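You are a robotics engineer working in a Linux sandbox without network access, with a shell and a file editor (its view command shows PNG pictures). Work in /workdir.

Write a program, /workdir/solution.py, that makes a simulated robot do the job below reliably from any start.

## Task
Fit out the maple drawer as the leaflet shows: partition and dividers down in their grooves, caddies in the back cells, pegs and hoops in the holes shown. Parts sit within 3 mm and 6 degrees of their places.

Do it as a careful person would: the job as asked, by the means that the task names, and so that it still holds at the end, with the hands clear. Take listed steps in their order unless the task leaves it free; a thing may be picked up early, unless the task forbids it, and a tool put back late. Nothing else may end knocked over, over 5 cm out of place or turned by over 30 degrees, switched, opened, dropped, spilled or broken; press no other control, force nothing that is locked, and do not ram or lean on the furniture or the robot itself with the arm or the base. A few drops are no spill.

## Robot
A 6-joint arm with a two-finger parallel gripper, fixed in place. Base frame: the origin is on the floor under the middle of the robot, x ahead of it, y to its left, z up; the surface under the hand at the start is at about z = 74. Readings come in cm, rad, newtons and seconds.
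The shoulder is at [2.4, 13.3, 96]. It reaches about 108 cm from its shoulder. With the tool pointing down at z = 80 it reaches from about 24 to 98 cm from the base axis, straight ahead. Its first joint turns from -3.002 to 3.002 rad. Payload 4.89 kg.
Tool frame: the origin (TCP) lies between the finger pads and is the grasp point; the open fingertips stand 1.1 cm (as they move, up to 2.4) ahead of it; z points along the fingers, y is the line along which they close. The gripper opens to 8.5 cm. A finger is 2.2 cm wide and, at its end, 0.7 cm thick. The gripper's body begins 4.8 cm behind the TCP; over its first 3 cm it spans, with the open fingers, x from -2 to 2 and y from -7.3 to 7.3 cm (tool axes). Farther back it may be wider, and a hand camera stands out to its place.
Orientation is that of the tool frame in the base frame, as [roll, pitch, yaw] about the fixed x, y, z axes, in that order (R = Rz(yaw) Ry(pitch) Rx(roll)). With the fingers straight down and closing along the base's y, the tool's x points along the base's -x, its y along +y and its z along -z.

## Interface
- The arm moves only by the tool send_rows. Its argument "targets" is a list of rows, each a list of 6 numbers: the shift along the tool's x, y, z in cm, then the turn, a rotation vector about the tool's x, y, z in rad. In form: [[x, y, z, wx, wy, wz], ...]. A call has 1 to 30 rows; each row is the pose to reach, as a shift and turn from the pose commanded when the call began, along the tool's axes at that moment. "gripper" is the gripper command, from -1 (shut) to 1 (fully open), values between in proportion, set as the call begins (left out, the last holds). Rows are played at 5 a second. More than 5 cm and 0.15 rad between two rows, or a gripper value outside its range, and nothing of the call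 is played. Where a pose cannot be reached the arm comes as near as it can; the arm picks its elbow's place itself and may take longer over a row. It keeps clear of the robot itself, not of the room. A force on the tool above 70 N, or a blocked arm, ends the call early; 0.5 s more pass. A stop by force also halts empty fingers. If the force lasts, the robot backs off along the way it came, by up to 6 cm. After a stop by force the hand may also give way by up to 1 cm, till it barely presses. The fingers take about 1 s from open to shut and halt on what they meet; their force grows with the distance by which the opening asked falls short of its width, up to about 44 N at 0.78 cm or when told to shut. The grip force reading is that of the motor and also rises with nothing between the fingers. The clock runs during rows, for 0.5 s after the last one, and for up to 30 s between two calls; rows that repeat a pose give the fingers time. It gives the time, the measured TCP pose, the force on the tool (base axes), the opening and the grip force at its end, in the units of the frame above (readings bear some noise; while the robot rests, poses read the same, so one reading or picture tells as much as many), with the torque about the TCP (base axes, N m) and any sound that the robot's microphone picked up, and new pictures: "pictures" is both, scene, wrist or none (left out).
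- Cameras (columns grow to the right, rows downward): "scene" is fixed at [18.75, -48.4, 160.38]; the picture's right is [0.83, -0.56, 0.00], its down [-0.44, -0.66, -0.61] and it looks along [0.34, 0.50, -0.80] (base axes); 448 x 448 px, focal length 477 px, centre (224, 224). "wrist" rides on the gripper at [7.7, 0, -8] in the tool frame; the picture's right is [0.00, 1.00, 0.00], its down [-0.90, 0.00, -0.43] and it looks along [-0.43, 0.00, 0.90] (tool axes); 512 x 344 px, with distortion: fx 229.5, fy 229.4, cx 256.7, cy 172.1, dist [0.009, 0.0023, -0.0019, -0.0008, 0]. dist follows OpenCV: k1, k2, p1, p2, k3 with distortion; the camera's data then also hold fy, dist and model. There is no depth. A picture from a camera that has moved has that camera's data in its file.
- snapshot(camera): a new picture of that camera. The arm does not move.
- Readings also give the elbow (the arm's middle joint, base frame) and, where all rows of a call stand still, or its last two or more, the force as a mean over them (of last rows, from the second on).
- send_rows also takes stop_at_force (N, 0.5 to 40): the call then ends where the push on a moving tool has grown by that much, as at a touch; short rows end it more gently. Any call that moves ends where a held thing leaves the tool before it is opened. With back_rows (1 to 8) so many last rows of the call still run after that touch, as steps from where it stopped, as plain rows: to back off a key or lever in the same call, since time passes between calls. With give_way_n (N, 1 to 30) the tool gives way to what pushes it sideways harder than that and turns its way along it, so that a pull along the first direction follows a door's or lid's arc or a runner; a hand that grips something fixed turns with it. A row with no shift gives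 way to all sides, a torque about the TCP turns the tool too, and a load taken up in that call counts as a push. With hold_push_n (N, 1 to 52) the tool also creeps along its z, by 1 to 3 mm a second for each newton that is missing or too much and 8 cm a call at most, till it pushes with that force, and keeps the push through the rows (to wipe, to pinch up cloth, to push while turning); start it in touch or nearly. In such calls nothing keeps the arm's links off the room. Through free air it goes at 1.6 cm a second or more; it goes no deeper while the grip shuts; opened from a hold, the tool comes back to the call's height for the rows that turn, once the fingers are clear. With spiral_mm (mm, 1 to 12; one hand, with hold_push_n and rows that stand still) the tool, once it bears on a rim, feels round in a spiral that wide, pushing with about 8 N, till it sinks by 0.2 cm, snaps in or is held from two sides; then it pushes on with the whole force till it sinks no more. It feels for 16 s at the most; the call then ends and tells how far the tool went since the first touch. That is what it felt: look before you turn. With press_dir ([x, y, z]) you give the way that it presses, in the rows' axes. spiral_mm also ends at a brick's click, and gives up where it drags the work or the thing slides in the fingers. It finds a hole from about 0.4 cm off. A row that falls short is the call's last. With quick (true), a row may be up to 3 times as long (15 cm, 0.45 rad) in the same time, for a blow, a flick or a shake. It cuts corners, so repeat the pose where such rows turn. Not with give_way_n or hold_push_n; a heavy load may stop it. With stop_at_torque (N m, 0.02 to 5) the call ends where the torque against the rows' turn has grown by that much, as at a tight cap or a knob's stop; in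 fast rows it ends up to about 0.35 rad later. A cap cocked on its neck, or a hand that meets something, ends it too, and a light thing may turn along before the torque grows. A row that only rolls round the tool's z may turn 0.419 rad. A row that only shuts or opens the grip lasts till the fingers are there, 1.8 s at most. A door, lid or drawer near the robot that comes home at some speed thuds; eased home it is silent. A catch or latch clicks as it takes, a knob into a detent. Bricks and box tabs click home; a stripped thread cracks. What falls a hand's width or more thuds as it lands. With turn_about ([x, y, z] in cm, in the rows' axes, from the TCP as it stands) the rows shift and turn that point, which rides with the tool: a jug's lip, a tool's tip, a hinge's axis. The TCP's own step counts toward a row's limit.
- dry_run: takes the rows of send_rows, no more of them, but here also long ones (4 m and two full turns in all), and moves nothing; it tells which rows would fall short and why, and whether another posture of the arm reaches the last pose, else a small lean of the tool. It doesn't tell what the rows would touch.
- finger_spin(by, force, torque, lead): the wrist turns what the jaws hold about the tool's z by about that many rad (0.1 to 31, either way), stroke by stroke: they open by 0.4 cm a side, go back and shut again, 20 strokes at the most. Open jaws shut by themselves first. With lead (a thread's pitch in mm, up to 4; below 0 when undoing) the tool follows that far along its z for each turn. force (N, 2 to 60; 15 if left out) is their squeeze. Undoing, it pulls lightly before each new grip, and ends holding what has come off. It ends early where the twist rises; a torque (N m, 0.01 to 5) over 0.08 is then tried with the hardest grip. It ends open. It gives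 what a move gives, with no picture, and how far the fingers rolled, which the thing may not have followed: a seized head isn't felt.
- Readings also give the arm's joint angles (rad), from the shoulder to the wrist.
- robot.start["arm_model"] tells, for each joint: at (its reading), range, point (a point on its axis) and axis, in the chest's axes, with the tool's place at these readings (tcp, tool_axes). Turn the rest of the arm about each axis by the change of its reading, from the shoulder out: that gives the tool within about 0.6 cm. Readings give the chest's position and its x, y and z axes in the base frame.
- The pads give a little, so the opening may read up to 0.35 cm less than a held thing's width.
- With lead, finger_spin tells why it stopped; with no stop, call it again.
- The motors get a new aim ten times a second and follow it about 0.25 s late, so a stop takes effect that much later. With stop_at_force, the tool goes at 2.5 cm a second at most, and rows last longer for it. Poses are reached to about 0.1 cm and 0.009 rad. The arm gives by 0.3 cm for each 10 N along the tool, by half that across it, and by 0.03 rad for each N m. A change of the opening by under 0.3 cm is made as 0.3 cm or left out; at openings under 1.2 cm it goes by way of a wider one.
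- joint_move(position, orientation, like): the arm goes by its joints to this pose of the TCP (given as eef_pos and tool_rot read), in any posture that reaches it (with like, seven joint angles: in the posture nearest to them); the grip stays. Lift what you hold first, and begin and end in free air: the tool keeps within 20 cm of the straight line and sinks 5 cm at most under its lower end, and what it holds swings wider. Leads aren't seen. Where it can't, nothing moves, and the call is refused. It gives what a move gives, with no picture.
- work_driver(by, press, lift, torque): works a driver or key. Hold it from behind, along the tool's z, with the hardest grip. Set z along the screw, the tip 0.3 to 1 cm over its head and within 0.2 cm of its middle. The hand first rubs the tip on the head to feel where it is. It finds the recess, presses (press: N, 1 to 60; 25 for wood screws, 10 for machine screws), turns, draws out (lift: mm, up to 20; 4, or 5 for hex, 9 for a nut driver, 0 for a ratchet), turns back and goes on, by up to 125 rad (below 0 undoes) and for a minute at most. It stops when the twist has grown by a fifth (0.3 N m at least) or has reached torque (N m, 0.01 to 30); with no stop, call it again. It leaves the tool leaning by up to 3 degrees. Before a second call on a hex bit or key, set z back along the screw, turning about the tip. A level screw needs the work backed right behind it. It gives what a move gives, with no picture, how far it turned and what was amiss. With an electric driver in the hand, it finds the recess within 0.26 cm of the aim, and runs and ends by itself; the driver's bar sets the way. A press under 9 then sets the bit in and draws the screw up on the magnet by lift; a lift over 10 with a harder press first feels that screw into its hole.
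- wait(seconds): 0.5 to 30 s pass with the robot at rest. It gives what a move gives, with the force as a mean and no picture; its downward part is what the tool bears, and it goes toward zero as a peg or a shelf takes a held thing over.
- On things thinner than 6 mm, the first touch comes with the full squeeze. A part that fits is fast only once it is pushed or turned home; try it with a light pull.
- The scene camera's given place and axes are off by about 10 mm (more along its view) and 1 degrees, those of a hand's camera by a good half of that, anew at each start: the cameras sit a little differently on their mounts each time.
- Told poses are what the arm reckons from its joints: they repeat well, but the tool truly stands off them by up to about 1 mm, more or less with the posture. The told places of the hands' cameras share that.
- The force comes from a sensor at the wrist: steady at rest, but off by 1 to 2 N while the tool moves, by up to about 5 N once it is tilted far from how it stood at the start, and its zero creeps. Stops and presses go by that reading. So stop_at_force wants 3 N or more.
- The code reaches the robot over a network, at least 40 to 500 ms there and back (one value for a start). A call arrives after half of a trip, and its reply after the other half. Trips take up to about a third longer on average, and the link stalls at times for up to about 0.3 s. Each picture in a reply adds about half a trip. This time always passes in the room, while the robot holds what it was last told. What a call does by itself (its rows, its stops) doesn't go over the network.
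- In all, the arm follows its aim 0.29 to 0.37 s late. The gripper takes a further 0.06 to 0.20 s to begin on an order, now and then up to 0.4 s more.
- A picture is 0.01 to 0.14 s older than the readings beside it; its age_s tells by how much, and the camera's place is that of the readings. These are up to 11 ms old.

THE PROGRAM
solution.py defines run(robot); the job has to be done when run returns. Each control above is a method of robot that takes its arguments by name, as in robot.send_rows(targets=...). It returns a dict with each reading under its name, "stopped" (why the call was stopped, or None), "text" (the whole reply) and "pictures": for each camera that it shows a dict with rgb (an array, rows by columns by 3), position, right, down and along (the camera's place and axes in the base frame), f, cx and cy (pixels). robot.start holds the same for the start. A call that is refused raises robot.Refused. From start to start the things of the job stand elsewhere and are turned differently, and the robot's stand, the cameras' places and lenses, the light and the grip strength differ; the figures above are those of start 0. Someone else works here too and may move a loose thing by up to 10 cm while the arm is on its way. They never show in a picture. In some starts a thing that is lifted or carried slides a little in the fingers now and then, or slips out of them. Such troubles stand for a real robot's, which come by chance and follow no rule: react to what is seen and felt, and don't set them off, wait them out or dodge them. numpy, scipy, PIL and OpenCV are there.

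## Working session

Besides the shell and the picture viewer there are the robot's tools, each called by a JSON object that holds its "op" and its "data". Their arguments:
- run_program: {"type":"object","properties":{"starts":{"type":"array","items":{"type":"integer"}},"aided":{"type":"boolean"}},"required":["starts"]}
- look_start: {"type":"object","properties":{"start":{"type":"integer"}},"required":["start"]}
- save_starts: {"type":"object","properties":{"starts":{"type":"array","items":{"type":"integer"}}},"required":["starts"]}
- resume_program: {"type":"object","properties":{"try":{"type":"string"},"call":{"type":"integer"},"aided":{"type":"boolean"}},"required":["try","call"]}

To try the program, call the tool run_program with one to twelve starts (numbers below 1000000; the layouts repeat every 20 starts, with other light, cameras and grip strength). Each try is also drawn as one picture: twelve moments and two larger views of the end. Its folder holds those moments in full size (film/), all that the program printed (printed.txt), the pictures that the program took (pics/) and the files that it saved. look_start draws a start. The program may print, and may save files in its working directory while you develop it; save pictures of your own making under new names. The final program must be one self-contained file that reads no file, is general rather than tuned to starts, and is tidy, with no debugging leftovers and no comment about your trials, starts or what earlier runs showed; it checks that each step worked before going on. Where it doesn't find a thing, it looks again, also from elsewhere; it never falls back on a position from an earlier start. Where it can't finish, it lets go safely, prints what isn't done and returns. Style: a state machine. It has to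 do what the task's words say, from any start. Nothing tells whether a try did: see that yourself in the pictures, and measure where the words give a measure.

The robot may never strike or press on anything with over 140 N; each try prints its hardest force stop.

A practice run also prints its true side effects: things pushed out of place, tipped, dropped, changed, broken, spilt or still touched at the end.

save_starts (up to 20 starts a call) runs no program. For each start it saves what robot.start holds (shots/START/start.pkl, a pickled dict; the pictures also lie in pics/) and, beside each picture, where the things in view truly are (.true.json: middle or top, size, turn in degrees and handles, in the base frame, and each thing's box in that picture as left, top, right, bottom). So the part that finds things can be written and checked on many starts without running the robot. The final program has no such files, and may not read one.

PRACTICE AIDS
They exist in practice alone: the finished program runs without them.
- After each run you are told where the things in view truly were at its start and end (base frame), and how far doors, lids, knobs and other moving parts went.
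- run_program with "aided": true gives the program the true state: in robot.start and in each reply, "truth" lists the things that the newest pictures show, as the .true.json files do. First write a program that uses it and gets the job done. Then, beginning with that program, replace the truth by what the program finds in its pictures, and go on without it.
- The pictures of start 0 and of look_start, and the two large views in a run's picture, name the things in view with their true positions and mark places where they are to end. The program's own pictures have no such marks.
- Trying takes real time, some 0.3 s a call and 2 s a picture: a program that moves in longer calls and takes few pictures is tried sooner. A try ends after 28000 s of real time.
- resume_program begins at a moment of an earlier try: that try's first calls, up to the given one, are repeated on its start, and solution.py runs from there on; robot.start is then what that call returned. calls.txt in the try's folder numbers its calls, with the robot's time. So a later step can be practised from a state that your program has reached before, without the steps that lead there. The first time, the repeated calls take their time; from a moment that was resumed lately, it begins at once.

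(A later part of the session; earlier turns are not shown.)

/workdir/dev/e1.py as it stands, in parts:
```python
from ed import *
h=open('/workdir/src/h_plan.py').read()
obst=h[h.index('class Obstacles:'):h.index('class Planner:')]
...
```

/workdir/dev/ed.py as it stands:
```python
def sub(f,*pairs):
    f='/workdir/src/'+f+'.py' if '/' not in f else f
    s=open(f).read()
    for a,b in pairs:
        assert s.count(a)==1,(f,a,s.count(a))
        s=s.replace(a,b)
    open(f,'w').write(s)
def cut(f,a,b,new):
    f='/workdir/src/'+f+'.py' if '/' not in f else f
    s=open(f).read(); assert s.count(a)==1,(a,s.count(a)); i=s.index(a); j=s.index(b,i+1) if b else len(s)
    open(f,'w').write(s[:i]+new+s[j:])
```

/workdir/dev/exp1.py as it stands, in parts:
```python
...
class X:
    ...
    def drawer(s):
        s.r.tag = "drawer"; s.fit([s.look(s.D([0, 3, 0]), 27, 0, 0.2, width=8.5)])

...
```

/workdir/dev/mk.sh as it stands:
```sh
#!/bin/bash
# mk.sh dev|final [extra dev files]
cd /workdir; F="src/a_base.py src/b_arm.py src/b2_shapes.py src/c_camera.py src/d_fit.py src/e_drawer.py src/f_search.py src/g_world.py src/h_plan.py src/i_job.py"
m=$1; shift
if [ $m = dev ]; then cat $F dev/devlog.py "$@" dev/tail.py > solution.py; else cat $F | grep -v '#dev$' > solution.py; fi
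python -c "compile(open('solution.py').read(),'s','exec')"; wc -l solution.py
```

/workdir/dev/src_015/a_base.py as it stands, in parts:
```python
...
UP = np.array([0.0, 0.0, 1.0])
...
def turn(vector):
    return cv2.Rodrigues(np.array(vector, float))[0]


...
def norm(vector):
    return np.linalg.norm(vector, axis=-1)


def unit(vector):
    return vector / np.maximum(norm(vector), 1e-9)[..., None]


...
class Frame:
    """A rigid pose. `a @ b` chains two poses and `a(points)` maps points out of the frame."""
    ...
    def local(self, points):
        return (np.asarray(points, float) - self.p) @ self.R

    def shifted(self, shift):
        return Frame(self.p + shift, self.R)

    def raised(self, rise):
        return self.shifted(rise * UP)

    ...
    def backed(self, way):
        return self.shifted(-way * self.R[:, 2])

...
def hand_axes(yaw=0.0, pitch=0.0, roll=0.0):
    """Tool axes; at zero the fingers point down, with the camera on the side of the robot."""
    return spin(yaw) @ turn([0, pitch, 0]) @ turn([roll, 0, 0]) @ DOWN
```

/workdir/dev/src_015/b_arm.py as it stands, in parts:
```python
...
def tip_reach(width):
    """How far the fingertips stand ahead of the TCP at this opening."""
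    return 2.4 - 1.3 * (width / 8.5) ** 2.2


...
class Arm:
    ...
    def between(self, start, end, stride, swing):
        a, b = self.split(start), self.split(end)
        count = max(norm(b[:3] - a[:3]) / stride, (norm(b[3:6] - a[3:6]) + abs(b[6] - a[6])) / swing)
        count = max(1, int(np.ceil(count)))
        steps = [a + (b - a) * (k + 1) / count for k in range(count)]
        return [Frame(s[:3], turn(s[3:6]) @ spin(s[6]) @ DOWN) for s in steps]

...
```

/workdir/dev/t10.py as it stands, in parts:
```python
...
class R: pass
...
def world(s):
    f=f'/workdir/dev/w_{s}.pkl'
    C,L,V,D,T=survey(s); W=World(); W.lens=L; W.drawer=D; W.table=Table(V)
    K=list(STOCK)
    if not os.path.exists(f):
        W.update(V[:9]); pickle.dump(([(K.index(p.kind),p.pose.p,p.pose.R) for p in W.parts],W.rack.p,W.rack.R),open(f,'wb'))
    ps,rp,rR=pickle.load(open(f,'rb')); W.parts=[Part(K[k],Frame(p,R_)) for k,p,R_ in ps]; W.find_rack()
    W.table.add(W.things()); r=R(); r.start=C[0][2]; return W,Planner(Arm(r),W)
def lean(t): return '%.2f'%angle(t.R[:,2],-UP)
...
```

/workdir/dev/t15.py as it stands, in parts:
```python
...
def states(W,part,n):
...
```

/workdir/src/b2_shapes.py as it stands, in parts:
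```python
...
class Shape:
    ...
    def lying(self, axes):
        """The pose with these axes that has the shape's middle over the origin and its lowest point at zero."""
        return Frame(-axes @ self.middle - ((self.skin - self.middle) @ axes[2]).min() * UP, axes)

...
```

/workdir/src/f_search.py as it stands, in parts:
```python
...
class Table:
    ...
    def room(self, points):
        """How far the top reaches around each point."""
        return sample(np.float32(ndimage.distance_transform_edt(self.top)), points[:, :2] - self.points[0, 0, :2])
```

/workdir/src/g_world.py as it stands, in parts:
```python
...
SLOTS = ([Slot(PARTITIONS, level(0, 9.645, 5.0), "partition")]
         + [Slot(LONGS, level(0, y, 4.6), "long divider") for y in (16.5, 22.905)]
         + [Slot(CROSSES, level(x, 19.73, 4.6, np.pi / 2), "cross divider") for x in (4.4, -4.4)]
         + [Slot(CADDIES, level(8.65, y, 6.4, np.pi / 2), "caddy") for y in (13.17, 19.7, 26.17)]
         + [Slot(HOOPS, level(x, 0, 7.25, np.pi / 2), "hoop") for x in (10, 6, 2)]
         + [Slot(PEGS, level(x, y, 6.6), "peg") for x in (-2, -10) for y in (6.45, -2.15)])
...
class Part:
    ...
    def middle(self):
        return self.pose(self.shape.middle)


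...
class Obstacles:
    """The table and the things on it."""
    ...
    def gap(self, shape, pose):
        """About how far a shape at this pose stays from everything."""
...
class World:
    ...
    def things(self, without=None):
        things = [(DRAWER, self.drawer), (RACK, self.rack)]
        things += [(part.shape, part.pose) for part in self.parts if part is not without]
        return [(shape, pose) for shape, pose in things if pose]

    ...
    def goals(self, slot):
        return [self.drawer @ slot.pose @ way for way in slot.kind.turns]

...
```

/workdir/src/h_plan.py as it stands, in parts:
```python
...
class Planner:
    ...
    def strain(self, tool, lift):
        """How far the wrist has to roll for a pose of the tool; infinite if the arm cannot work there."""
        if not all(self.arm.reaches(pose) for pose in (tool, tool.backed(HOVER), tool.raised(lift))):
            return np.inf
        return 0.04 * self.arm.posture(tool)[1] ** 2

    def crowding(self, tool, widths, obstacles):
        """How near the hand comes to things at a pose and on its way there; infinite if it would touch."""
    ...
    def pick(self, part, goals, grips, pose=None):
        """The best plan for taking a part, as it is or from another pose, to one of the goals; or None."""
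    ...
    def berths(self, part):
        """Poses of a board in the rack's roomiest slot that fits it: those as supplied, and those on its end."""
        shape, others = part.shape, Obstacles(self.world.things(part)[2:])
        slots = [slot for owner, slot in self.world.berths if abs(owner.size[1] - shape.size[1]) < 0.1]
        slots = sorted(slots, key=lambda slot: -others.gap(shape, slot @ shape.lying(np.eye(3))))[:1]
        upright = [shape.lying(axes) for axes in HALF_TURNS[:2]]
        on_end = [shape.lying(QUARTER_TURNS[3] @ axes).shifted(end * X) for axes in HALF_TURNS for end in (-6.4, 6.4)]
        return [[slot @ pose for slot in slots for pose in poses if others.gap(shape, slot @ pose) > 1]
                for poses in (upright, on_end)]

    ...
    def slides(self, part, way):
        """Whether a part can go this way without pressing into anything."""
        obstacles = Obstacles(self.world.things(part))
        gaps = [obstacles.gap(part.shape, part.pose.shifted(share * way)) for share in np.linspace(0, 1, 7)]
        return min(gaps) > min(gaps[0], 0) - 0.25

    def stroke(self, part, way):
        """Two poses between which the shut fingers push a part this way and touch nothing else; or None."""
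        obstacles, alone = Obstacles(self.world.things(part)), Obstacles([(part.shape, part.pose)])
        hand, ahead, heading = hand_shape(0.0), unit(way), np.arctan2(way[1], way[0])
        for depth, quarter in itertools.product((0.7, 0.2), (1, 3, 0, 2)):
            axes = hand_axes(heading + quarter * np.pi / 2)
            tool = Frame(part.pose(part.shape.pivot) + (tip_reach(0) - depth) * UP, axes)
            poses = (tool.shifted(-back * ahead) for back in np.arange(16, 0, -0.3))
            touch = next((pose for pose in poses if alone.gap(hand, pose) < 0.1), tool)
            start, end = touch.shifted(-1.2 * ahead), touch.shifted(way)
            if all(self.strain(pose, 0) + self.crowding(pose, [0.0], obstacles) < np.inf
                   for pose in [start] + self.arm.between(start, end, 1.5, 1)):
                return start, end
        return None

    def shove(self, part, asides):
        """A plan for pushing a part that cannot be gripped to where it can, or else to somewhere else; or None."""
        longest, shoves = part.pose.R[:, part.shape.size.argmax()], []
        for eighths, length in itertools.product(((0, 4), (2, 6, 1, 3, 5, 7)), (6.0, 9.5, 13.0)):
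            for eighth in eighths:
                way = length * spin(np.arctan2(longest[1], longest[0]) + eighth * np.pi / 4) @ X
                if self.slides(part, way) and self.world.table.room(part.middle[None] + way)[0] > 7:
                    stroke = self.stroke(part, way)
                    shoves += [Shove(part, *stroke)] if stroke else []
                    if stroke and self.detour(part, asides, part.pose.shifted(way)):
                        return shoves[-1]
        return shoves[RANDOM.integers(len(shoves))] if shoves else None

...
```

```bash
cd /workdir/dev; cat > t16.py <<'E'
from t15 import *
W,P=world(43)
for n,slot in enumerate(SLOTS[:5]):
    part=min([p for p in W.parts if p.kind is slot.kind and not p.slot],key=lambda p:norm(p.middle-W.drawer.p))
    if n in (0,1,3):
        st=dict(states(W,part,n)); part.pose=st['rim']; goals=W.goals(slot)
        B=P.berths(part); print(n,[len(b) for b in B])
        shape=part.shape; others=Obstacles(W.things(part)[2:])
        slots=[s for o,s in W.berths if abs(o.size[1]-shape.size[1])<.1]; print([ (s.p.round(1), round(others.gap(shape,s@shape.lying(np.eye(3))),2)) for s in slots])
        for poses in B:
            for pose in poses:
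                pl=P.pick(part,goals,part.kind.grips,pose)
                print('  ',pose(shape.middle).round(1),pose.R.round(1).tolist(),'onward',pl and (round(pl.cost,2),lean(pl.pick)), 'to',P.pick(part,[pose],part.kind.all_grips) is not None)
    part.pose=W.goals(slot)[0]; part.slot=slot
E
python t16.py 1
```

```text
0 [0, 0]
[(array([57.6, 36. , 74.8]), np.float64(0.8))]
1 [0, 0]
[(array([57.6, 44.4, 74.8]), np.float32(-0.01)), (array([57.6, 40.2, 74.8]), np.float64(0.8)), (array([57.6, 52.8, 74.8]), np.float32(-0.05)), (array([57.6, 48.6, 74.8]), np.float32(-0.01))]
3 [0, 0]
[(array([57.6, 44.4, 74.8]), np.float64(0.8)), (array([57.6, 40.2, 74.8]), np.float64(0.8)), (array([57.6, 52.8, 74.8]), np.float32(-0.05)), (array([57.6, 48.6, 74.8]), np.float64(0.8))]
```

```bash
cd /workdir/dev; python - <<'E'
from ed import *
sub('h_plan.py',("""        slots = sorted(slots, key=lambda slot: -others.gap(shape, slot @ shape.lying(np.eye(3))))[:1]
""","""        slots = sorted(slots, key=lambda slot: -others.gap(shape, slot.raised(1) @ shape.lying(np.eye(3))))[:1]
"""),("if others.gap(shape, slot @ pose) > 1]","if others.gap(shape, slot @ pose) > 0.7]"))
E
cat ed.py; python t16.py 1
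```

```text
def sub(f,*pairs):
    f='/workdir/src/'+f+'.py' if '/' not in f else f
    s=open(f).read()
    for a,b in pairs:
        assert s.count(a)==1,(f,a,s.count(a))
        s=s.replace(a,b)
    open(f,'w').write(s)
def cut(f,a,b,new):
    f='/workdir/src/'+f+'.py' if '/' not in f else f
    s=open(f).read(); assert s.count(a)==1,(a,s.count(a)); i=s.index(a); j=s.index(b,i+1) if b else len(s)
    open(f,'w').write(s[:i]+new+s[j:])
0 [0, 0]
[(array([57.6, 36. , 74.8]), np.float64(0.8))]
1 [0, 0]
[(array([57.6, 44.4, 74.8]), np.float32(-0.01)), (array([57.6, 40.2, 74.8]), np.float64(0.8)), (array([57.6, 52.8, 74.8]), np.float32(-0.05)), (array([57.6, 48.6, 74.8]), np.float32(-0.01))]
3 [0, 0]
[(array([57.6, 44.4, 74.8]), np.float64(0.8)), (array([57.6, 40.2, 74.8]), np.float64(0.8)), (array([57.6, 52.8, 74.8]), np.float32(-0.05)), (array([57.6, 48.6, 74.8]), np.float64(0.8))]Traceback (most recent call last):
  File "<stdin>", line 2, in <module>
  File "/workdir/dev/ed.py", line 3, in sub
    s=open(f).read()
      ~~~~^^^
FileNotFoundError: [Errno 2] No such file or directory: '/workdir/src/h_plan.py.py'
```

```bash
cd /workdir/dev; python - <<'E'
from ed import *
sub('h_plan',("""        slots = sorted(slots, key=lambda slot: -others.gap(shape, slot @ shape.lying(np.eye(3))))[:1]
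""","""        slots = sorted(slots, key=lambda slot: -others.gap(shape, slot.raised(1) @ shape.lying(np.eye(3))))[:1]
"""),("if others.gap(shape, slot @ pose) > 1]","if others.gap(shape, slot @ pose) > 0.7]"))
E
python t16.py 1
```

```text
0 [2, 8]
[(array([57.6, 36. , 74.8]), np.float64(0.8))]
   [57.6 36.  77.8] [[1.0, 0.0, 0.0], [-0.0, 1.0, 0.0], [0.0, 0.0, 1.0]] onward (np.float64(0.01), '0.00') to False
   [57.6 36.  77.8] [[-1.0, -0.0, 0.0], [0.0, -1.0, 0.0], [0.0, 0.0, 1.0]] onward (np.float64(0.62), '0.00') to False
   [51.2 36.  87.8] [[0.0, 0.0, 1.0], [-0.0, 1.0, -0.0], [-1.0, 0.0, 0.0]] onward (np.float64(7.57), '1.22') to True
   [64.  36.  87.8] [[0.0, 0.0, 1.0], [-0.0, 1.0, -0.0], [-1.0, 0.0, 0.0]] onward None to True
   [51.2 36.  87.8] [[-0.0, -0.0, 1.0], [0.0, -1.0, -0.0], [1.0, 0.0, 0.0]] onward (np.float64(4.68), '0.87') to False
   [64.  36.  87.8] [[-0.0, -0.0, 1.0], [0.0, -1.0, -0.0], [1.0, 0.0, 0.0]] onward None to False
   [51.2 36.  87.8] [[-0.0, 0.0, -1.0], [0.0, 1.0, 0.0], [1.0, 0.0, -0.0]] onward (np.float64(4.09), '0.87') to False
   [64.  36.  87.8] [[-0.0, 0.0, -1.0], [0.0, 1.0, 0.0], [1.0, 0.0, -0.0]] onward (np.float64(4.08), '0.87') to False
   [51.2 36.  87.8] [[0.0, -0.0, -1.0], [-0.0, -1.0, 0.0], [-1.0, 0.0, -0.0]] onward (np.float64(5.01), '1.22') to True
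   [64.  36.  87.8] [[0.0, -0.0, -1.0], [-0.0, -1.0, 0.0], [-1.0, 0.0, -0.0]] onward (np.float64(7.07), '1.22') to True
1 [2, 8]
[(array([57.6, 44.4, 74.8]), np.float32(-0.01)), (array([57.6, 40.2, 74.8]), np.float64(0.8)), (array([57.6, 52.8, 74.8]), np.float32(-0.05)), (array([57.6, 48.6, 74.8]), np.float32(-0.01))]
   [57.6 40.2 77.6] [[1.0, 0.0, 0.0], [-0.0, 1.0, 0.0], [0.0, 0.0, 1.0]] onward (np.float64(0.24), '0.00') to False
   [57.6 40.2 77.6] [[-1.0, -0.0, 0.0], [0.0, -1.0, 0.0], [0.0, 0.0, 1.0]] onward (np.float64(0.24), '0.00') to False
   [51.2 40.2 87.8] [[0.0, 0.0, 1.0], [-0.0, 1.0, -0.0], [-1.0, 0.0, 0.0]] onward (np.float64(4.67), '0.87') to True
   [64.  40.2 87.8] [[0.0, 0.0, 1.0], [-0.0, 1.0, -0.0], [-1.0, 0.0, 0.0]] onward None to True
   [51.2 40.2 87.8] [[-0.0, -0.0, 1.0], [0.0, -1.0, -0.0], [1.0, 0.0, 0.0]] onward (np.float64(4.67), '0.87') to False
   [64.  40.2 87.8] [[-0.0, -0.0, 1.0], [0.0, -1.0, -0.0], [1.0, 0.0, 0.0]] onward None to False
   [51.2 40.2 87.8] [[-0.0, 0.0, -1.0], [0.0, 1.0, 0.0], [1.0, 0.0, -0.0]] onward (np.float64(4.09), '0.87') to False
   [64.  40.2 87.8] [[-0.0, 0.0, -1.0], [0.0, 1.0, 0.0], [1.0, 0.0, -0.0]] onward (np.float64(4.08), '0.87') to False
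   [51.2 40.2 87.8] [[0.0, -0.0, -1.0], [-0.0, -1.0, 0.0], [-1.0, 0.0, -0.0]] onward (np.float64(4.09), '0.87') to True
   [64.  40.2 87.8] [[0.0, -0.0, -1.0], [-0.0, -1.0, 0.0], [-1.0, 0.0, -0.0]] onward (np.float64(4.08), '0.87') to False
3 [2, 8]
[(array([57.6, 44.4, 74.8]), np.float64(0.8)), (array([57.6, 40.2, 74.8]), np.float64(0.8)), (array([57.6, 52.8, 74.8]), np.float32(-0.05)), (array([57.6, 48.6, 74.8]), np.float64(0.8))]
   [57.6 44.4 77.6] [[1.0, 0.0, 0.0], [-0.0, 1.0, 0.0], [0.0, 0.0, 1.0]] onward (np.float64(1.15), '0.00') to False
   [57.6 44.4 77.6] [[-1.0, -0.0, 0.0], [0.0, -1.0, 0.0], [0.0, 0.0, 1.0]] onward (np.float64(1.15), '0.00') to False
   [51.2 44.4 84.6] [[0.0, 0.0, 1.0], [-0.0, 1.0, -0.0], [-1.0, 0.0, 0.0]] onward (np.float64(7.2), '0.87') to True
   [64.  44.4 84.6] [[0.0, 0.0, 1.0], [-0.0, 1.0, -0.0], [-1.0, 0.0, 0.0]] onward None to False
   [51.2 44.4 84.6] [[-0.0, -0.0, 1.0], [0.0, -1.0, -0.0], [1.0, 0.0, 0.0]] onward (np.float64(7.2), '0.87') to True
   [64.  44.4 84.6] [[-0.0, -0.0, 1.0], [0.0, -1.0, -0.0], [1.0, 0.0, 0.0]] onward None to True
   [51.2 44.4 84.6] [[-0.0, 0.0, -1.0], [0.0, 1.0, 0.0], [1.0, 0.0, -0.0]] onward (np.float64(6.62), '0.87') to True
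   [64.  44.4 84.6] [[-0.0, 0.0, -1.0], [0.0, 1.0, 0.0], [1.0, 0.0, -0.0]] onward (np.float64(6.61), '0.87') to False
   [51.2 44.4 84.6] [[0.0, -0.0, -1.0], [-0.0, -1.0, 0.0], [-1.0, 0.0, -0.0]] onward (np.float64(6.62), '0.87') to True
   [64.  44.4 84.6] [[0.0, -0.0, -1.0], [-0.0, -1.0, 0.0], [-1.0, 0.0, -0.0]] onward (np.float64(6.61), '0.87') to True
```

```bash
cd /workdir/dev; time python t15.py 1 43 44 45
```

```text
== 43 [56.68 -0.76 76.22] 0.01
0 flat-adj g0.0 shove[-6  0] | end w6 x-11 0.50>1.07 | in w1 x0 1.22>0.35 t18
0 lean0.64 g0.0 shove[6 0] | up w1 x11 0.64>0.00 | in w1 x0 0.00>0.00 t12
0 gap-wall g-0.3 NONE t8
0 gap-rack g-0.0 NONE t7
0 rim g0.0 end w6 x0 0.50>1.07 | in w1 x0 1.22>0.35 t2
1 flat-adj g0.0 shove[6 0] | end w6 x11 0.35>1.22 | in w1 x-1 0.87>0.70 t12
1 lean0.68 g0.0 end w6 x11 0.98>1.07 | in w1 x-1 0.87>0.70 t6
1 gap-wall g-0.1 NONE t8
1 gap-rack g0.0 NONE t7
1 flat g0.0 end w6 x0 0.35>1.22 | in w1 x1 0.87>0.70 t4
1 rim g0.0 end w6 x0 0.50>1.07 | in w1 x1 0.87>0.70 t3
3 flat-adj g0.0 shove[6 0] | flat w6 x7 0.00>0.00 | end w6 x-0 0.35>1.22 | in w1 x1 0.87>0.70 t23
3 lean0.84 g-0.0 end w6 x-0 0.80>1.22 | in w1 x1 0.87>0.70 t6
3 gap-wall g-0.1 NONE t12
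3 gap-rack g0.0 in w1 x-1 1.00>0.00 t0
3 flat g0.0 end w6 x0 0.50>1.07 | in w1 x1 0.87>0.70 t5
3 rim g-0.4 end w6 x-0 0.50>1.07 | in w1 x1 0.87>0.70 t6
== 44 [73.45 -5.01 76.22] 0.00
0 flat-adj g0.0 shove[-6  0] | end w6 x-11 0.50>1.07 | in w1 x0 1.22>0.35 t16
0 lean0.71 g0.0 shove[6 0] | up w1 x11 0.78>0.35 | in w1 x0 0.00>0.00 t10
0 gap-wall g-0.4 NONE t8
0 gap-rack g-0.5 NONE t7
0 rim g0.0 end w6 x0 0.50>1.07 | in w1 x0 1.22>0.35 t2
1 flat-adj g0.0 shove[13  0] | end w6 x7 0.50>1.07 | in w1 x0 1.22>0.35 t22
1 lean0.79 g0.0 shove[-6  0] | up w1 x-11 0.79>0.00 | in w1 x0 0.00>0.00 t13
1 gap-wall g-0.3 NONE t6
1 gap-rack g-0.2 end w1 x-10 1.14>0.87 | in w1 x0 1.22>0.35 t5
1 flat g0.0 end w6 x2 0.35>1.22 | in w1 x0 1.22>0.35 t4
1 rim g0.0 end w6 x0 0.50>1.07 | in w1 x0 1.22>0.35 t2
3 flat-adj g0.0 shove[-13   0] | end w6 x-2 0.50>1.07 | in w1 x-1 0.87>0.70 t24
3 lean0.67 g0.0 end w6 x0 1.00>1.07 | in w1 x-1 0.87>0.70 t5
3 gap-wall g-0.3 NONE t6
3 gap-rack g-0.2 in w1 x-1 1.00>0.00 t0
3 flat g0.0 end w6 x0 0.50>1.07 | in w1 x1 0.87>0.70 t4
3 rim g-0.3 end w6 x-0 0.50>1.07 | in w1 x1 0.87>0.70 t4
== 45 [67.1  10.25 76.22] -0.03
0 flat-adj g0.0 shove[9 0] | shove[9 0] | shove[9 0] | NONE t34
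0 lean0.82 g-0.0 shove[-6  0] | up w1 x-11 0.82>0.00 | in w1 x0 0.00>0.00 t10
0 gap-wall g-0.6 shove[-9  0] | up w1 x-11 0.70>0.00 | in w1 x0 0.00>0.00 t8
0 gap-rack g-0.4 NONE t5
0 rim g0.0 end w6 x-0 0.50>1.07 | in w1 x-1 0.87>0.70 t4
1 flat-adj g0.0 shove[13  0] | shove[6 0] | shove[6 0] | NONE t19
1 lean0.79 g-0.0 shove[6 0] | shove[13  0] | shove[6 0] | NONE t33
1 gap-wall g-0.4 NONE t6
1 gap-rack g-0.3 up w1 x-11 1.14>0.70 | in w1 x0 0.00>0.00 t2
1 flat g0.0 end w6 x2 0.35>1.22 | in w1 x1 0.87>0.70 t3
1 rim g0.0 end w6 x0 0.50>1.07 | in w1 x1 0.87>0.70 t3
3 flat-adj g0.0 shove[13  0] | NONE t12
3 lean0.67 g0.0 shove[6 0] | shove[6 0] | NONE t31
3 gap-wall g-0.4 NONE t7
3 gap-rack g-0.3 in w1 x1 1.04>0.35 t0
3 flat g0.0 end w6 x0 0.50>1.07 | in w1 x1 0.87>0.70 t4
3 rim g-0.4 end w6 x-2 0.50>1.07 | in w1 x-1 0.87>0.70 t5
real	7m44.637s
user	7m43.428s
sys	0m1.902s
```

```bash
cd /workdir/dev; cat > t16.py <<'E'
from t15 import *
W,P=world(int(sys.argv[2]))
for n,slot in enumerate(SLOTS[:5]):
    part=min([p for p in W.parts if p.kind is slot.kind and not p.slot],key=lambda p:norm(p.middle-W.drawer.p))
    if n in (0,1,3):
      st=dict(states(W,part,n))
      for nme in ('gap-wall','gap-rack'):
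        part.pose=st[nme]; goals=W.goals(slot); O=Obstacles(W.things(part))
        sk=W.drawer.local(part.pose(part.shape.skin)); print(n,nme,sk.min(0).round(1),sk.max(0).round(1),'rack',W.drawer.local(W.rack.p).round(1))
        for sg in (1,-1):
          for L in (6,9.5,13):
            way=sg*L*unit(part.pose.R[:,0])
            print('   ',sg*L,'slides',P.slides(part,way),np.round([O.gap(part.shape, part.pose.shifted(share * way)) for share in np.linspace(0, 1, 7)],2),'room',W.table.room(part.middle[None]+way),'stroke',P.stroke(part,way) is not None)
    part.pose=W.goals(slot)[0]; part.slot=slot
E
python t16.py 1 43
```

```text
0 gap-wall [-11.6  30.5  -2.2] [14.5 35.5  3.1] rack [ 1.2 45.2 -2.2]
    6 slides True [-0.28 -0.28 -0.28 -0.28 -0.28 -0.28 -0.28] room [24.2] stroke False
    9.5 slides True [-0.28 -0.28 -0.28 -0.28 -0.28 -0.28 -0.28] room [27.66] stroke False
    13 slides True [-0.28 -0.28 -0.28 -0.28 -0.28 -0.28 -0.33] room [29.81] stroke False
    -6 slides False [-0.28 -0.28 -0.28 -0.56 -0.32 -0.49 -0.73] room [12.48] stroke True
    -9.5 slides False [-0.28 -0.28 -0.73 -0.74 -0.39 -0.52 -0.75] room [9.2] stroke True
    -13 slides False [-0.28 -0.28 -0.66 -0.35 -0.54 -0.75 -0.66] room [6.17] stroke True
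0 gap-rack [-11.8  30.5  -2.2] [14.3 36.4  2. ] rack [ 1.2 45.2 -2.2]
    6 slides True [-0.05 -0.05 -0.05 -0.05 -0.05 -0.05 -0.05] room [23.95] stroke False
    9.5 slides True [-0.05 -0.05 -0.05 -0.05 -0.05 -0.05 -0.05] room [27.42] stroke False
    13 slides False [-0.05 -0.05 -0.05 -0.05 -0.05 -0.09 -0.37] room [29.82] stroke False
    -6 slides False [-0.05 -0.05 -0.05 -0.74 -0.51 -0.32 -0.54] room [12.18] stroke True
    -9.5 slides False [-0.05 -0.05 -0.75 -0.55 -0.36 -0.71 -0.75] room [8.86] stroke True
    -13 slides False [-0.05 -0.05 -0.75 -0.53 -0.35 -0.66 -0.75] room [5.75] stroke True
1 gap-wall [-12.1  30.5  -2.2] [13.9 34.9  2.6] rack [ 1.2 45.2 -2.2]
    6 slides True [-0.08 -0.08 -0.08 -0.08 -0.08 -0.08 -0.08] room [23.68] stroke False
    9.5 slides True [-0.08 -0.08 -0.08 -0.08 -0.08 -0.08 -0.08] room [27.14] stroke False
    13 slides False [-0.08 -0.08 -0.08 -0.08 -0.08 -0.08 -0.34] room [30.12] stroke False
    -6 slides False [-0.08 -0.08 -0.12 -0.69 -0.75 -0.75 -0.63] room [12.03] stroke True
    -9.5 slides False [-0.08 -0.08 -0.53 -0.54 -0.75 -0.42 -0.65] room [8.81] stroke True
    -13 slides False [-0.08 -0.28 -0.52 -0.68 -0.75 -0.75 -0.75] room [5.91] stroke True
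1 gap-rack [-11.7  30.5  -2.2] [14.3 35.9  1.5] rack [ 1.2 45.2 -2.2]
    6 slides True [0. 0. 0. 0. 0. 0. 0.] room [24.05] stroke False
    9.5 slides True [0. 0. 0. 0. 0. 0. 0.] room [27.52] stroke False
    13 slides False [ 0.    0.    0.    0.    0.   -0.06 -0.4 ] room [29.84] stroke False
    -6 slides False [ 0.    0.    0.   -0.65 -0.44 -0.37 -0.6 ] room [12.31] stroke True
    -9.5 slides False [ 0.    0.   -0.65 -0.62 -0.3  -0.65 -0.65] room [9.02] stroke True
    -13 slides False [ 0.    0.   -0.65 -0.47 -0.41 -0.65 -0.65] room [5.96] stroke True
3 gap-wall [-8.8 30.6 -2.2] [10.8 34.9  2.6] rack [ 1.2 45.2 -2.2]
    6 slides True [-0.08 -0.08 -0.08 -0.08 -0.08 -0.08 -0.08] room [23.81] stroke False
    9.5 slides True [-0.08 -0.08 -0.08 -0.08 -0.08 -0.08 -0.08] room [27.26] stroke False
    13 slides True [-0.08 -0.08 -0.08 -0.08 -0.08 -0.08 -0.08] room [30.06] stroke False
    -6 slides False [-0.08 -0.08 -0.08 -0.08 -0.08 -0.08 -0.75] room [12.15] stroke True
    -9.5 slides False [-0.08 -0.08 -0.08 -0.08 -0.68 -0.33 -0.62] room [8.92] stroke True
    -13 slides False [-0.08 -0.08 -0.08 -0.52 -0.75 -0.73 -0.44] room [6.01] stroke True
3 gap-rack [-8.9 30.6 -2.2] [10.7 35.8  1.5] rack [ 1.2 45.2 -2.2]
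    6 slides True [0. 0. 0. 0. 0. 0. 0.] room [23.65] stroke True
    9.5 slides True [0. 0. 0. 0. 0. 0. 0.] room [27.11] stroke True
    13 slides True [0. 0. 0. 0. 0. 0. 0.] room [30.04] stroke True
    -6 slides False [ 0.    0.    0.    0.    0.    0.   -0.65] room [11.92] stroke True
    -9.5 slides False [ 0.    0.    0.    0.   -0.59 -0.36 -0.65] room [8.64] stroke True
    -13 slides False [ 0.    0.    0.   -0.42 -0.65 -0.65 -0.65] room [5.64] stroke True
```

```bash
cd /workdir/dev; python - <<'E'
from ed import *
sub('h_plan',("""        for depth, quarter in itertools.product((0.7, 0.2), (1, 3, 0, 2)):
            axes = hand_axes(heading + quarter * np.pi / 2)
            tool = Frame(part.pose(part.shape.pivot) + (tip_reach(0) - depth) * UP, axes)
""","""        crosswise = part.pose.R[:, part.shape.size.argsort()[1]]
        for side, depth, quarter in itertools.product((0, 1, -1), (0.7, 0.2), (1, 3, 0, 2)):
            point = part.pose(part.shape.pivot) + side * crosswise
            tool = Frame(point + (tip_reach(0) - depth) * UP, hand_axes(heading + quarter * np.pi / 2))
"""))
E
python t16.py 1 43 | grep -v " -6 \| -9.5 \| -13 "; cat set_all.py; cat devlog.py; cat lg.sh
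```

```text
0 gap-wall [-11.6  30.5  -2.2] [14.5 35.5  3.1] rack [ 1.2 45.2 -2.2]
    6 slides True [-0.28 -0.28 -0.28 -0.28 -0.28 -0.28 -0.28] room [24.2] stroke False
    9.5 slides True [-0.28 -0.28 -0.28 -0.28 -0.28 -0.28 -0.28] room [27.66] stroke False
    13 slides True [-0.28 -0.28 -0.28 -0.28 -0.28 -0.28 -0.33] room [29.81] stroke False
0 gap-rack [-11.8  30.5  -2.2] [14.3 36.4  2. ] rack [ 1.2 45.2 -2.2]
    6 slides True [-0.05 -0.05 -0.05 -0.05 -0.05 -0.05 -0.05] room [23.95] stroke True
    9.5 slides True [-0.05 -0.05 -0.05 -0.05 -0.05 -0.05 -0.05] room [27.42] stroke True
    13 slides False [-0.05 -0.05 -0.05 -0.05 -0.05 -0.09 -0.37] room [29.82] stroke True
1 gap-wall [-12.1  30.5  -2.2] [13.9 34.9  2.6] rack [ 1.2 45.2 -2.2]
    6 slides True [-0.08 -0.08 -0.08 -0.08 -0.08 -0.08 -0.08] room [23.68] stroke False
    9.5 slides True [-0.08 -0.08 -0.08 -0.08 -0.08 -0.08 -0.08] room [27.14] stroke False
    13 slides False [-0.08 -0.08 -0.08 -0.08 -0.08 -0.08 -0.34] room [30.12] stroke False
1 gap-rack [-11.7  30.5  -2.2] [14.3 35.9  1.5] rack [ 1.2 45.2 -2.2]
    6 slides True [0. 0. 0. 0. 0. 0. 0.] room [24.05] stroke False
    9.5 slides True [0. 0. 0. 0. 0. 0. 0.] room [27.52] stroke False
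    13 slides False [ 0.    0.    0.    0.    0.   -0.06 -0.4 ] room [29.84] stroke False
3 gap-wall [-8.8 30.6 -2.2] [10.8 34.9  2.6] rack [ 1.2 45.2 -2.2]
    6 slides True [-0.08 -0.08 -0.08 -0.08 -0.08 -0.08 -0.08] room [23.81] stroke True
    9.5 slides True [-0.08 -0.08 -0.08 -0.08 -0.08 -0.08 -0.08] room [27.26] stroke True
    13 slides True [-0.08 -0.08 -0.08 -0.08 -0.08 -0.08 -0.08] room [30.06] stroke True
3 gap-rack [-8.9 30.6 -2.2] [10.7 35.8  1.5] rack [ 1.2 45.2 -2.2]
    6 slides True [0. 0. 0. 0. 0. 0. 0.] room [23.65] stroke True
    9.5 slides True [0. 0. 0. 0. 0. 0. 0.] room [27.11] stroke True
    13 slides True [0. 0. 0. 0. 0. 0. 0.] room [30.04] stroke True
DROP_SETS = [[0, 1, 2], [3, 4], [5, 6, 7], [8, 9, 10], [11, 12, 13, 14]]


# ---- development only
np.set_printoptions(precision=2, suppress=True, linewidth=250)
LOG = None
TRUTH = {}
def log(*a):
    global LOG
    LOG = LOG or open("log.txt", "w")
    print(*a, file=LOG, flush=True)
def nm(part):
    return {PARTITIONS: "partition", LONGS: "long", CROSSES: "cross", CADDIES: "caddy", HOOPS: "hoop", PEGS: "peg", FIXTURES[0]: "leaflet", FIXTURES[1]: "board"}[part.kind]
def set_truth(reply):
    T = reply.get("truth", [])
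    T = T["things"] if isinstance(T, dict) else T
    for t in T:
        TRUTH[(t["name"], tuple(t["centre"]))] = reply["clock"]
def terr(part, pose):
    p = pose(part.shape.middle)
    c = [(np.array(k[1]), t) for k, t in TRUTH.items() if nm(part) in k[0]]
    return p - min(c, key=lambda e: norm(e[0] - p) - 0.01 * e[1])[0] if c else np.zeros(3)
#!/bin/bash
# lg.sh RUN t0 t1 [width]: log lines between two clock times
awk -v a=$2 -v b=$3 '/^ *[0-9]+\.[0-9] /{t=$1} t>=a&&t<=b' /workdir/runs/$1/log.txt | sed 's/  */ /g' | cut -c1-${4:-170}
```

```bash
cd /workdir/dev; python - <<'E'
from ed import *
cut('h_plan',"        crosswise = part.pose.R[:, part.shape.size.argsort()[1]]","    def shove(self",'''        crosswise = (part.pose.R * part.shape.size)[:, part.shape.size.argsort()[1]]
        for side, depth, quarter in itertools.product((0, 0.35, -0.35), (0.7, 0.2), (1, 3, 0, 2)):
            point = part.pose(part.shape.pivot) + side * crosswise
            tool = Frame(point + (tip_reach(0) - depth) * UP, hand_axes(heading + quarter * np.pi / 2))
            poses = (tool.shifted(-back * ahead) for back in np.arange(16, 0, -0.3))
            touch = next((pose for pose in poses if alone.gap(hand, pose) < 0.1), None)
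            if touch:
                start, end = touch.shifted(-1.2 * ahead), touch.shifted(way)
                if all(self.strain(pose, 0) + self.crowding(pose, [0.0], obstacles) < np.inf
                       for pose in [start] + self.arm.between(start, end, 1.5, 1)):
                    return start, end
        return None

''')
E
python t16.py 1 43 | grep -v " -6 \| -9.5 \| -13 " | cut -c1-20,70-; cat > set_b.py <<'E'
DROP_SETS = [[0], [1, 2], [3, 4]]
ONLY = [0, 1, 2, 3, 4]
E
cd ..; dev/mk.sh dev dev/set_b.py dev/drop.py
```

```text
0 gap-wall [-11.6  3
    6 slides True [-4.2] stroke False
    9.5 slides True [27.66] stroke False
    13 slides True [29.81] stroke False
0 gap-rack [-11.8  3
    6 slides True [-3.95] stroke True
    9.5 slides True [27.42] stroke True
    13 slides False [29.82] stroke True
1 gap-wall [-12.1  3
    6 slides True [-3.68] stroke False
    9.5 slides True [27.14] stroke False
    13 slides False [30.12] stroke False
1 gap-rack [-11.7  3
    6 slides True [0
    9.5 slides True 
    13 slides False [29.84] stroke True
3 gap-wall [-8.8 30.
    6 slides True [-3.81] stroke False
    9.5 slides True [27.26] stroke False
    13 slides True [30.06] stroke False
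3 gap-rack [-8.9 30.
    6 slides True [0
    9.5 slides True 
    13 slides True [
1958 solution.py
```

```bash
cd /workdir/dev; python - <<'E'
from ed import *
cut('h_plan',"        crosswise = (part.pose.R * part.shape.size)","    def shove(self",'''        for lean, depth, quarter in itertools.product((0, 0.28, -0.28), (0.7, 0.2), (1, 3, 0, 2)):
            axes = turn(lean * ahead) @ hand_axes(heading + quarter * np.pi / 2)
            tool = Frame(part.pose(part.shape.pivot), axes).backed(tip_reach(0) - depth)
            poses = (tool.shifted(-back * ahead) for back in np.arange(16, 0, -0.3))
            touch = next((pose for pose in poses if alone.gap(hand, pose) < 0.1), tool)
            start, end = touch.shifted(-1.2 * ahead), touch.shifted(way)
            if all(self.strain(pose, 0) + self.crowding(pose, [0.0], obstacles) < np.inf
                   for pose in [start] + self.arm.between(start, end, 1.5, 1)):
                return start, end
        return None

''')
E
python t16.py 1 43 | grep -v " -6 \| -9.5 \| -13 " | sed 's/\[.*\]//'; cd ..; dev/mk.sh dev dev/set_b.py dev/drop.py
```

```text
0 gap-wall 
    6 slides True  stroke True
    9.5 slides True  stroke True
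    13 slides True  stroke True
0 gap-rack 
    6 slides True  stroke False
    9.5 slides True  stroke False
    13 slides False  stroke False
1 gap-wall 
    6 slides True  stroke True
    9.5 slides True  stroke True
    13 slides False  stroke True
1 gap-rack 
    6 slides True  stroke True
    9.5 slides True  stroke True
    13 slides False  stroke True
3 gap-wall 
    6 slides True  stroke True
    9.5 slides True  stroke True
    13 slides True  stroke True
3 gap-rack 
    6 slides True  stroke True
    9.5 slides True  stroke True
    13 slides True  stroke True
1956 solution.py
```

{"op": "run_program", "data": {"starts": [120,121,122,123], "aided": true}}

```text
start 120: the program ran to its end; ended at 693 s after 291 calls; force stops 0; side effects: none; picture: runs/018_start120/film.png
truly, at the start (base frame, cm): maple drawer box middle [51.6, 15.0, 78.3], turned -90.0 degrees; grooved partition middle [52.5, 41.1, 77.8], turned 0.0 degrees; long divider middle [52.5, 45.3, 77.6], turned 0.0 degrees; cross divider middle [52.5, 53.7, 77.6], turned 0.0 degrees; long divider middle [52.5, 49.5, 77.6], turned 0.0 degrees; cross divider middle [52.5, 57.9, 77.6], turned 0.0 degrees; plate peg middle [32.7, 2.1, 77.7], turned -155.0 degrees; plate peg middle [74.6, -25.9, 77.7], turned 91.0 degrees; plate peg middle [69.8, -18.7, 77.7], turned -12.0 degrees; plate peg middle [57.9, -33.3, 75.0], turned -1.0 degrees; lid hoop middle [56.0, -19.0, 79.1], turned -90.0 degrees; lid hoop middle [61.0, -19.0, 79.1], turned -90.0 degrees; lid hoop middle [66.0, -19.0, 79.1], turned -90.0 degrees; lift-out caddy middle [37.9, -11.4, 77.7], turned -95.0 degrees; lift-out caddy middle [41.4, -18.9, 77.7], turned -89.0 degrees; lift-out caddy middle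 [42.2, -30.1, 77.7], turned -111.0 degrees
truly, at the end (base frame, cm): maple drawer box middle [51.6, 15.0, 78.3], turned -90.0 degrees; grooved partition middle [53.5, 14.6, 78.2], turned 0.0 degrees; long divider middle [53.5, 21.5, 78.0], turned -180.0 degrees; cross divider middle [57.9, 24.7, 78.0], turned -90.0 degrees; long divider middle [53.5, 27.9, 78.0], turned 0.0 degrees; cross divider middle [49.1, 24.7, 78.0], turned -90.0 degrees; plate peg middle [32.7, 2.1, 77.7], turned -155.0 degrees; plate peg middle [74.6, -25.9, 77.7], turned 91.0 degrees; plate peg middle [69.8, -18.7, 77.7], turned -12.0 degrees; plate peg middle [57.9, -33.3, 75.0], turned -1.0 degrees; lid hoop middle [56.0, -19.0, 79.1], turned -90.0 degrees; lid hoop middle [61.0, -19.0, 79.1], turned -90.0 degrees; lid hoop middle [66.0, -19.0, 79.1], turned -90.0 degrees; lift-out caddy middle [37.9, -11.4, 77.7], turned -95.0 degrees; lift-out caddy middle [41.4, -18.9, 77.7], turned -89.0 degrees; lift-out caddy middle [42.2, -30.1, 77.7], turned -111.0 degrees
All parts sit in their places.

start 121: the program ran to its end; ended at 556 s after 275 calls; force stops 0; side effects: none; picture: runs/018_start121/film.png
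truly, at the start (base frame, cm): maple drawer box middle [51.6, 15.0, 78.3], turned -90.0 degrees; grooved partition middle [52.5, 41.1, 77.8], turned 0.0 degrees; long divider middle [52.5, 45.3, 77.6], turned 0.0 degrees; cross divider middle [52.5, 53.7, 77.6], turned 0.0 degrees; long divider middle [52.5, 49.5, 77.6], turned 0.0 degrees; cross divider middle [52.5, 57.9, 77.6], turned 0.0 degrees; plate peg middle [73.1, -14.6, 77.7], turned -115.0 degrees; plate peg middle [74.1, 2.4, 77.7], turned 128.0 degrees; plate peg middle [74.2, -5.2, 77.7], turned 55.0 degrees; plate peg middle [72.8, -10.2, 77.7], turned -120.0 degrees; lid hoop middle [56.0, -19.0, 79.1], turned -90.0 degrees; lid hoop middle [61.0, -19.0, 79.1], turned -90.0 degrees; lid hoop middle [66.0, -19.0, 79.1], turned -90.0 degrees; lift-out caddy middle [56.3, -36.3, 77.7], turned -123.0 degrees; lift-out caddy middle [40.9, -16.7, 77.7], turned -99.0 degrees; lift-out caddy middle [37.7, -28.9, 77.7], turned 9.0 degrees
truly, at the end (base frame, cm): maple drawer box middle [51.6, 15.0, 78.3], turned -90.0 degrees; grooved partition middle [53.5, 14.6, 78.2], turned 0.0 degrees; long divider middle [53.6, 21.4, 78.0], turned 0.0 degrees; cross divider middle [49.2, 24.6, 78.0], turned -90.0 degrees; long divider middle [53.5, 27.8, 78.0], turned 0.0 degrees; cross divider middle [57.9, 24.6, 78.0], turned 90.0 degrees; plate peg middle [73.1, -14.6, 77.7], turned -115.0 degrees; plate peg middle [74.1, 2.4, 77.7], turned 128.0 degrees; plate peg middle [74.2, -5.2, 77.7], turned 55.0 degrees; plate peg middle [72.8, -10.2, 77.7], turned -120.0 degrees; lid hoop middle [56.0, -19.0, 79.1], turned -90.0 degrees; lid hoop middle [61.0, -19.0, 79.1], turned -90.0 degrees; lid hoop middle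 [66.0, -19.0, 79.1], turned -90.0 degrees; lift-out caddy middle [56.3, -36.3, 77.7], turned -123.0 degrees; lift-out caddy middle [40.9, -16.7, 77.7], turned -99.0 degrees; lift-out caddy middle [37.7, -28.9, 77.7], turned 9.0 degrees
All parts sit in their places.

start 122: the program ran to its end; ended at 611 s after 250 calls; force stops 0; side effects: none; picture: runs/018_start122/film.png
truly, at the start (base frame, cm): maple drawer box middle [60.3, 9.6, 78.3], turned -90.0 degrees; grooved partition middle [62.5, 36.1, 77.8], turned 0.0 degrees; long divider middle [62.5, 40.3, 77.6], turned 0.0 degrees; cross divider middle [62.5, 48.7, 77.6], turned 0.0 degrees; long divider middle [62.5, 44.5, 77.6], turned 0.0 degrees; cross divider middle [62.5, 52.9, 77.6], turned 0.0 degrees; plate peg middle [42.7, -15.8, 77.7], turned 75.0 degrees; plate peg middle [46.9, -29.3, 77.7], turned -120.0 degrees; plate peg middle [76.2, -39.3, 77.7], turned -167.0 degrees; plate peg middle [87.6, -21.7, 77.7], turned -166.0 degrees; lid hoop middle [66.0, -24.0, 79.1], turned -90.0 degrees; lid hoop middle [71.0, -24.0, 79.1], turned -90.0 degrees; lid hoop middle [76.0, -24.0, 79.1], turned -90.0 degrees; lift-out caddy middle [51.1, -18.1, 77.7], turned 67.0 degrees; lift-out caddy middle [65.8, -42.2, 77.7], turned -3.0 degrees; lift-out caddy middle [51.1, -40.8, 77.7], turned -3.0 degrees
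truly, at the end (base frame, cm): maple drawer box middle [60.3, 9.6, 78.3], turned -90.0 degrees; grooved partition middle [62.2, 9.2, 78.2], turned 0.0 degrees; long divider middle [62.2, 16.1, 78.0], turned 0.0 degrees; cross divider middle [66.6, 19.3, 78.0], turned -90.0 degrees; long divider middle [72.2, 32.6, 75.9], turned 0.0 degrees; cross divider middle [57.8, 19.3, 78.0], turned 90.0 degrees; plate peg middle [42.7, -15.8, 77.7], turned 75.0 degrees; plate peg middle [46.9, -29.3, 77.7], turned -120.0 degrees; plate peg middle [76.2, -39.3, 77.7], turned -167.0 degrees; plate peg middle [87.6, -21.7, 77.7], turned -166.0 degrees; lid hoop middle [66.0, -24.0, 79.1], turned -90.0 degrees; lid hoop middle [71.0, -24.0, 79.1], turned -90.0 degrees; lid hoop middle [76.0, -24.0, 79.1], turned -90.0 degrees; lift-out caddy middle [51.1, -18.1, 77.7], turned 67.0 degrees; lift-out caddy middle [65.8, -42.2, 77.7], turned -3.0 degrees; lift-out caddy middle [51.1, -40.8, 77.7], turned -3.0 degrees
Stopped: could not find a long divider that can be taken. Not in place: 1 x long divider, 2 x cross divider
skipped 2
All parts sit in their places.

start 123: the program ran to its end; ended at 546 s after 226 calls; force stops 0; side effects: none; picture: runs/018_start123/film.png
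truly, at the start (base frame, cm): maple drawer box middle [54.6, 9.4, 78.3], turned -90.0 degrees; grooved partition middle [57.5, 36.1, 77.8], turned 0.0 degrees; long divider middle [57.5, 40.3, 77.6], turned 0.0 degrees; cross divider middle [57.5, 48.7, 77.6], turned 0.0 degrees; long divider middle [57.5, 44.5, 77.6], turned 0.0 degrees; cross divider middle [57.5, 52.9, 77.6], turned 0.0 degrees; plate peg middle [78.1, -9.4, 77.7], turned 46.0 degrees; plate peg middle [50.9, -36.0, 77.7], turned 10.0 degrees; plate peg middle [40.2, -35.4, 77.7], turned 47.0 degrees; plate peg middle [74.4, -4.7, 77.7], turned -41.0 degrees; lid hoop middle [61.0, -24.0, 79.1], turned -90.0 degrees; lid hoop middle [66.0, -24.0, 79.1], turned -90.0 degrees; lid hoop middle [71.0, -24.0, 79.1], turned -90.0 degrees; lift-out caddy middle [47.5, -17.3, 77.7], turned -82.0 degrees; lift-out caddy middle [44.9, -26.8, 77.7], turned -168.0 degrees; lift-out caddy middle [68.6, -39.6, 77.7], turned -142.0 degrees
truly, at the end (base frame, cm): maple drawer box middle [54.6, 9.4, 78.3], turned -90.0 degrees; grooved partition middle [56.6, 9.0, 78.2], turned 1.0 degrees; long divider middle [56.5, 22.3, 78.0], turned 0.0 degrees; cross divider middle [60.9, 19.1, 78.0], turned 90.0 degrees; long divider middle [56.5, 15.9, 78.0], turned -180.0 degrees; cross divider middle [52.1, 19.0, 78.0], turned -90.0 degrees; plate peg middle [78.1, -9.4, 77.7], turned 46.0 degrees; plate peg middle [50.9, -36.0, 77.7], turned 10.0 degrees; plate peg middle [40.2, -35.4, 77.7], turned 47.0 degrees; plate peg middle [74.4, -4.7, 77.7], turned -41.0 degrees; lid hoop middle [61.0, -24.0, 79.1], turned -90.0 degrees; lid hoop middle [66.0, -24.0, 79.1], turned -90.0 degrees; lid hoop middle [71.0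, -24.0, 79.1], turned -90.0 degrees; lift-out caddy middle [47.5, -17.3, 77.7], turned -82.0 degrees; lift-out caddy middle [44.9, -26.8, 77.7], turned -168.0 degrees; lift-out caddy middle [68.6, -39.6, 77.7], turned -142.0 degrees
All parts sit in their places.
```

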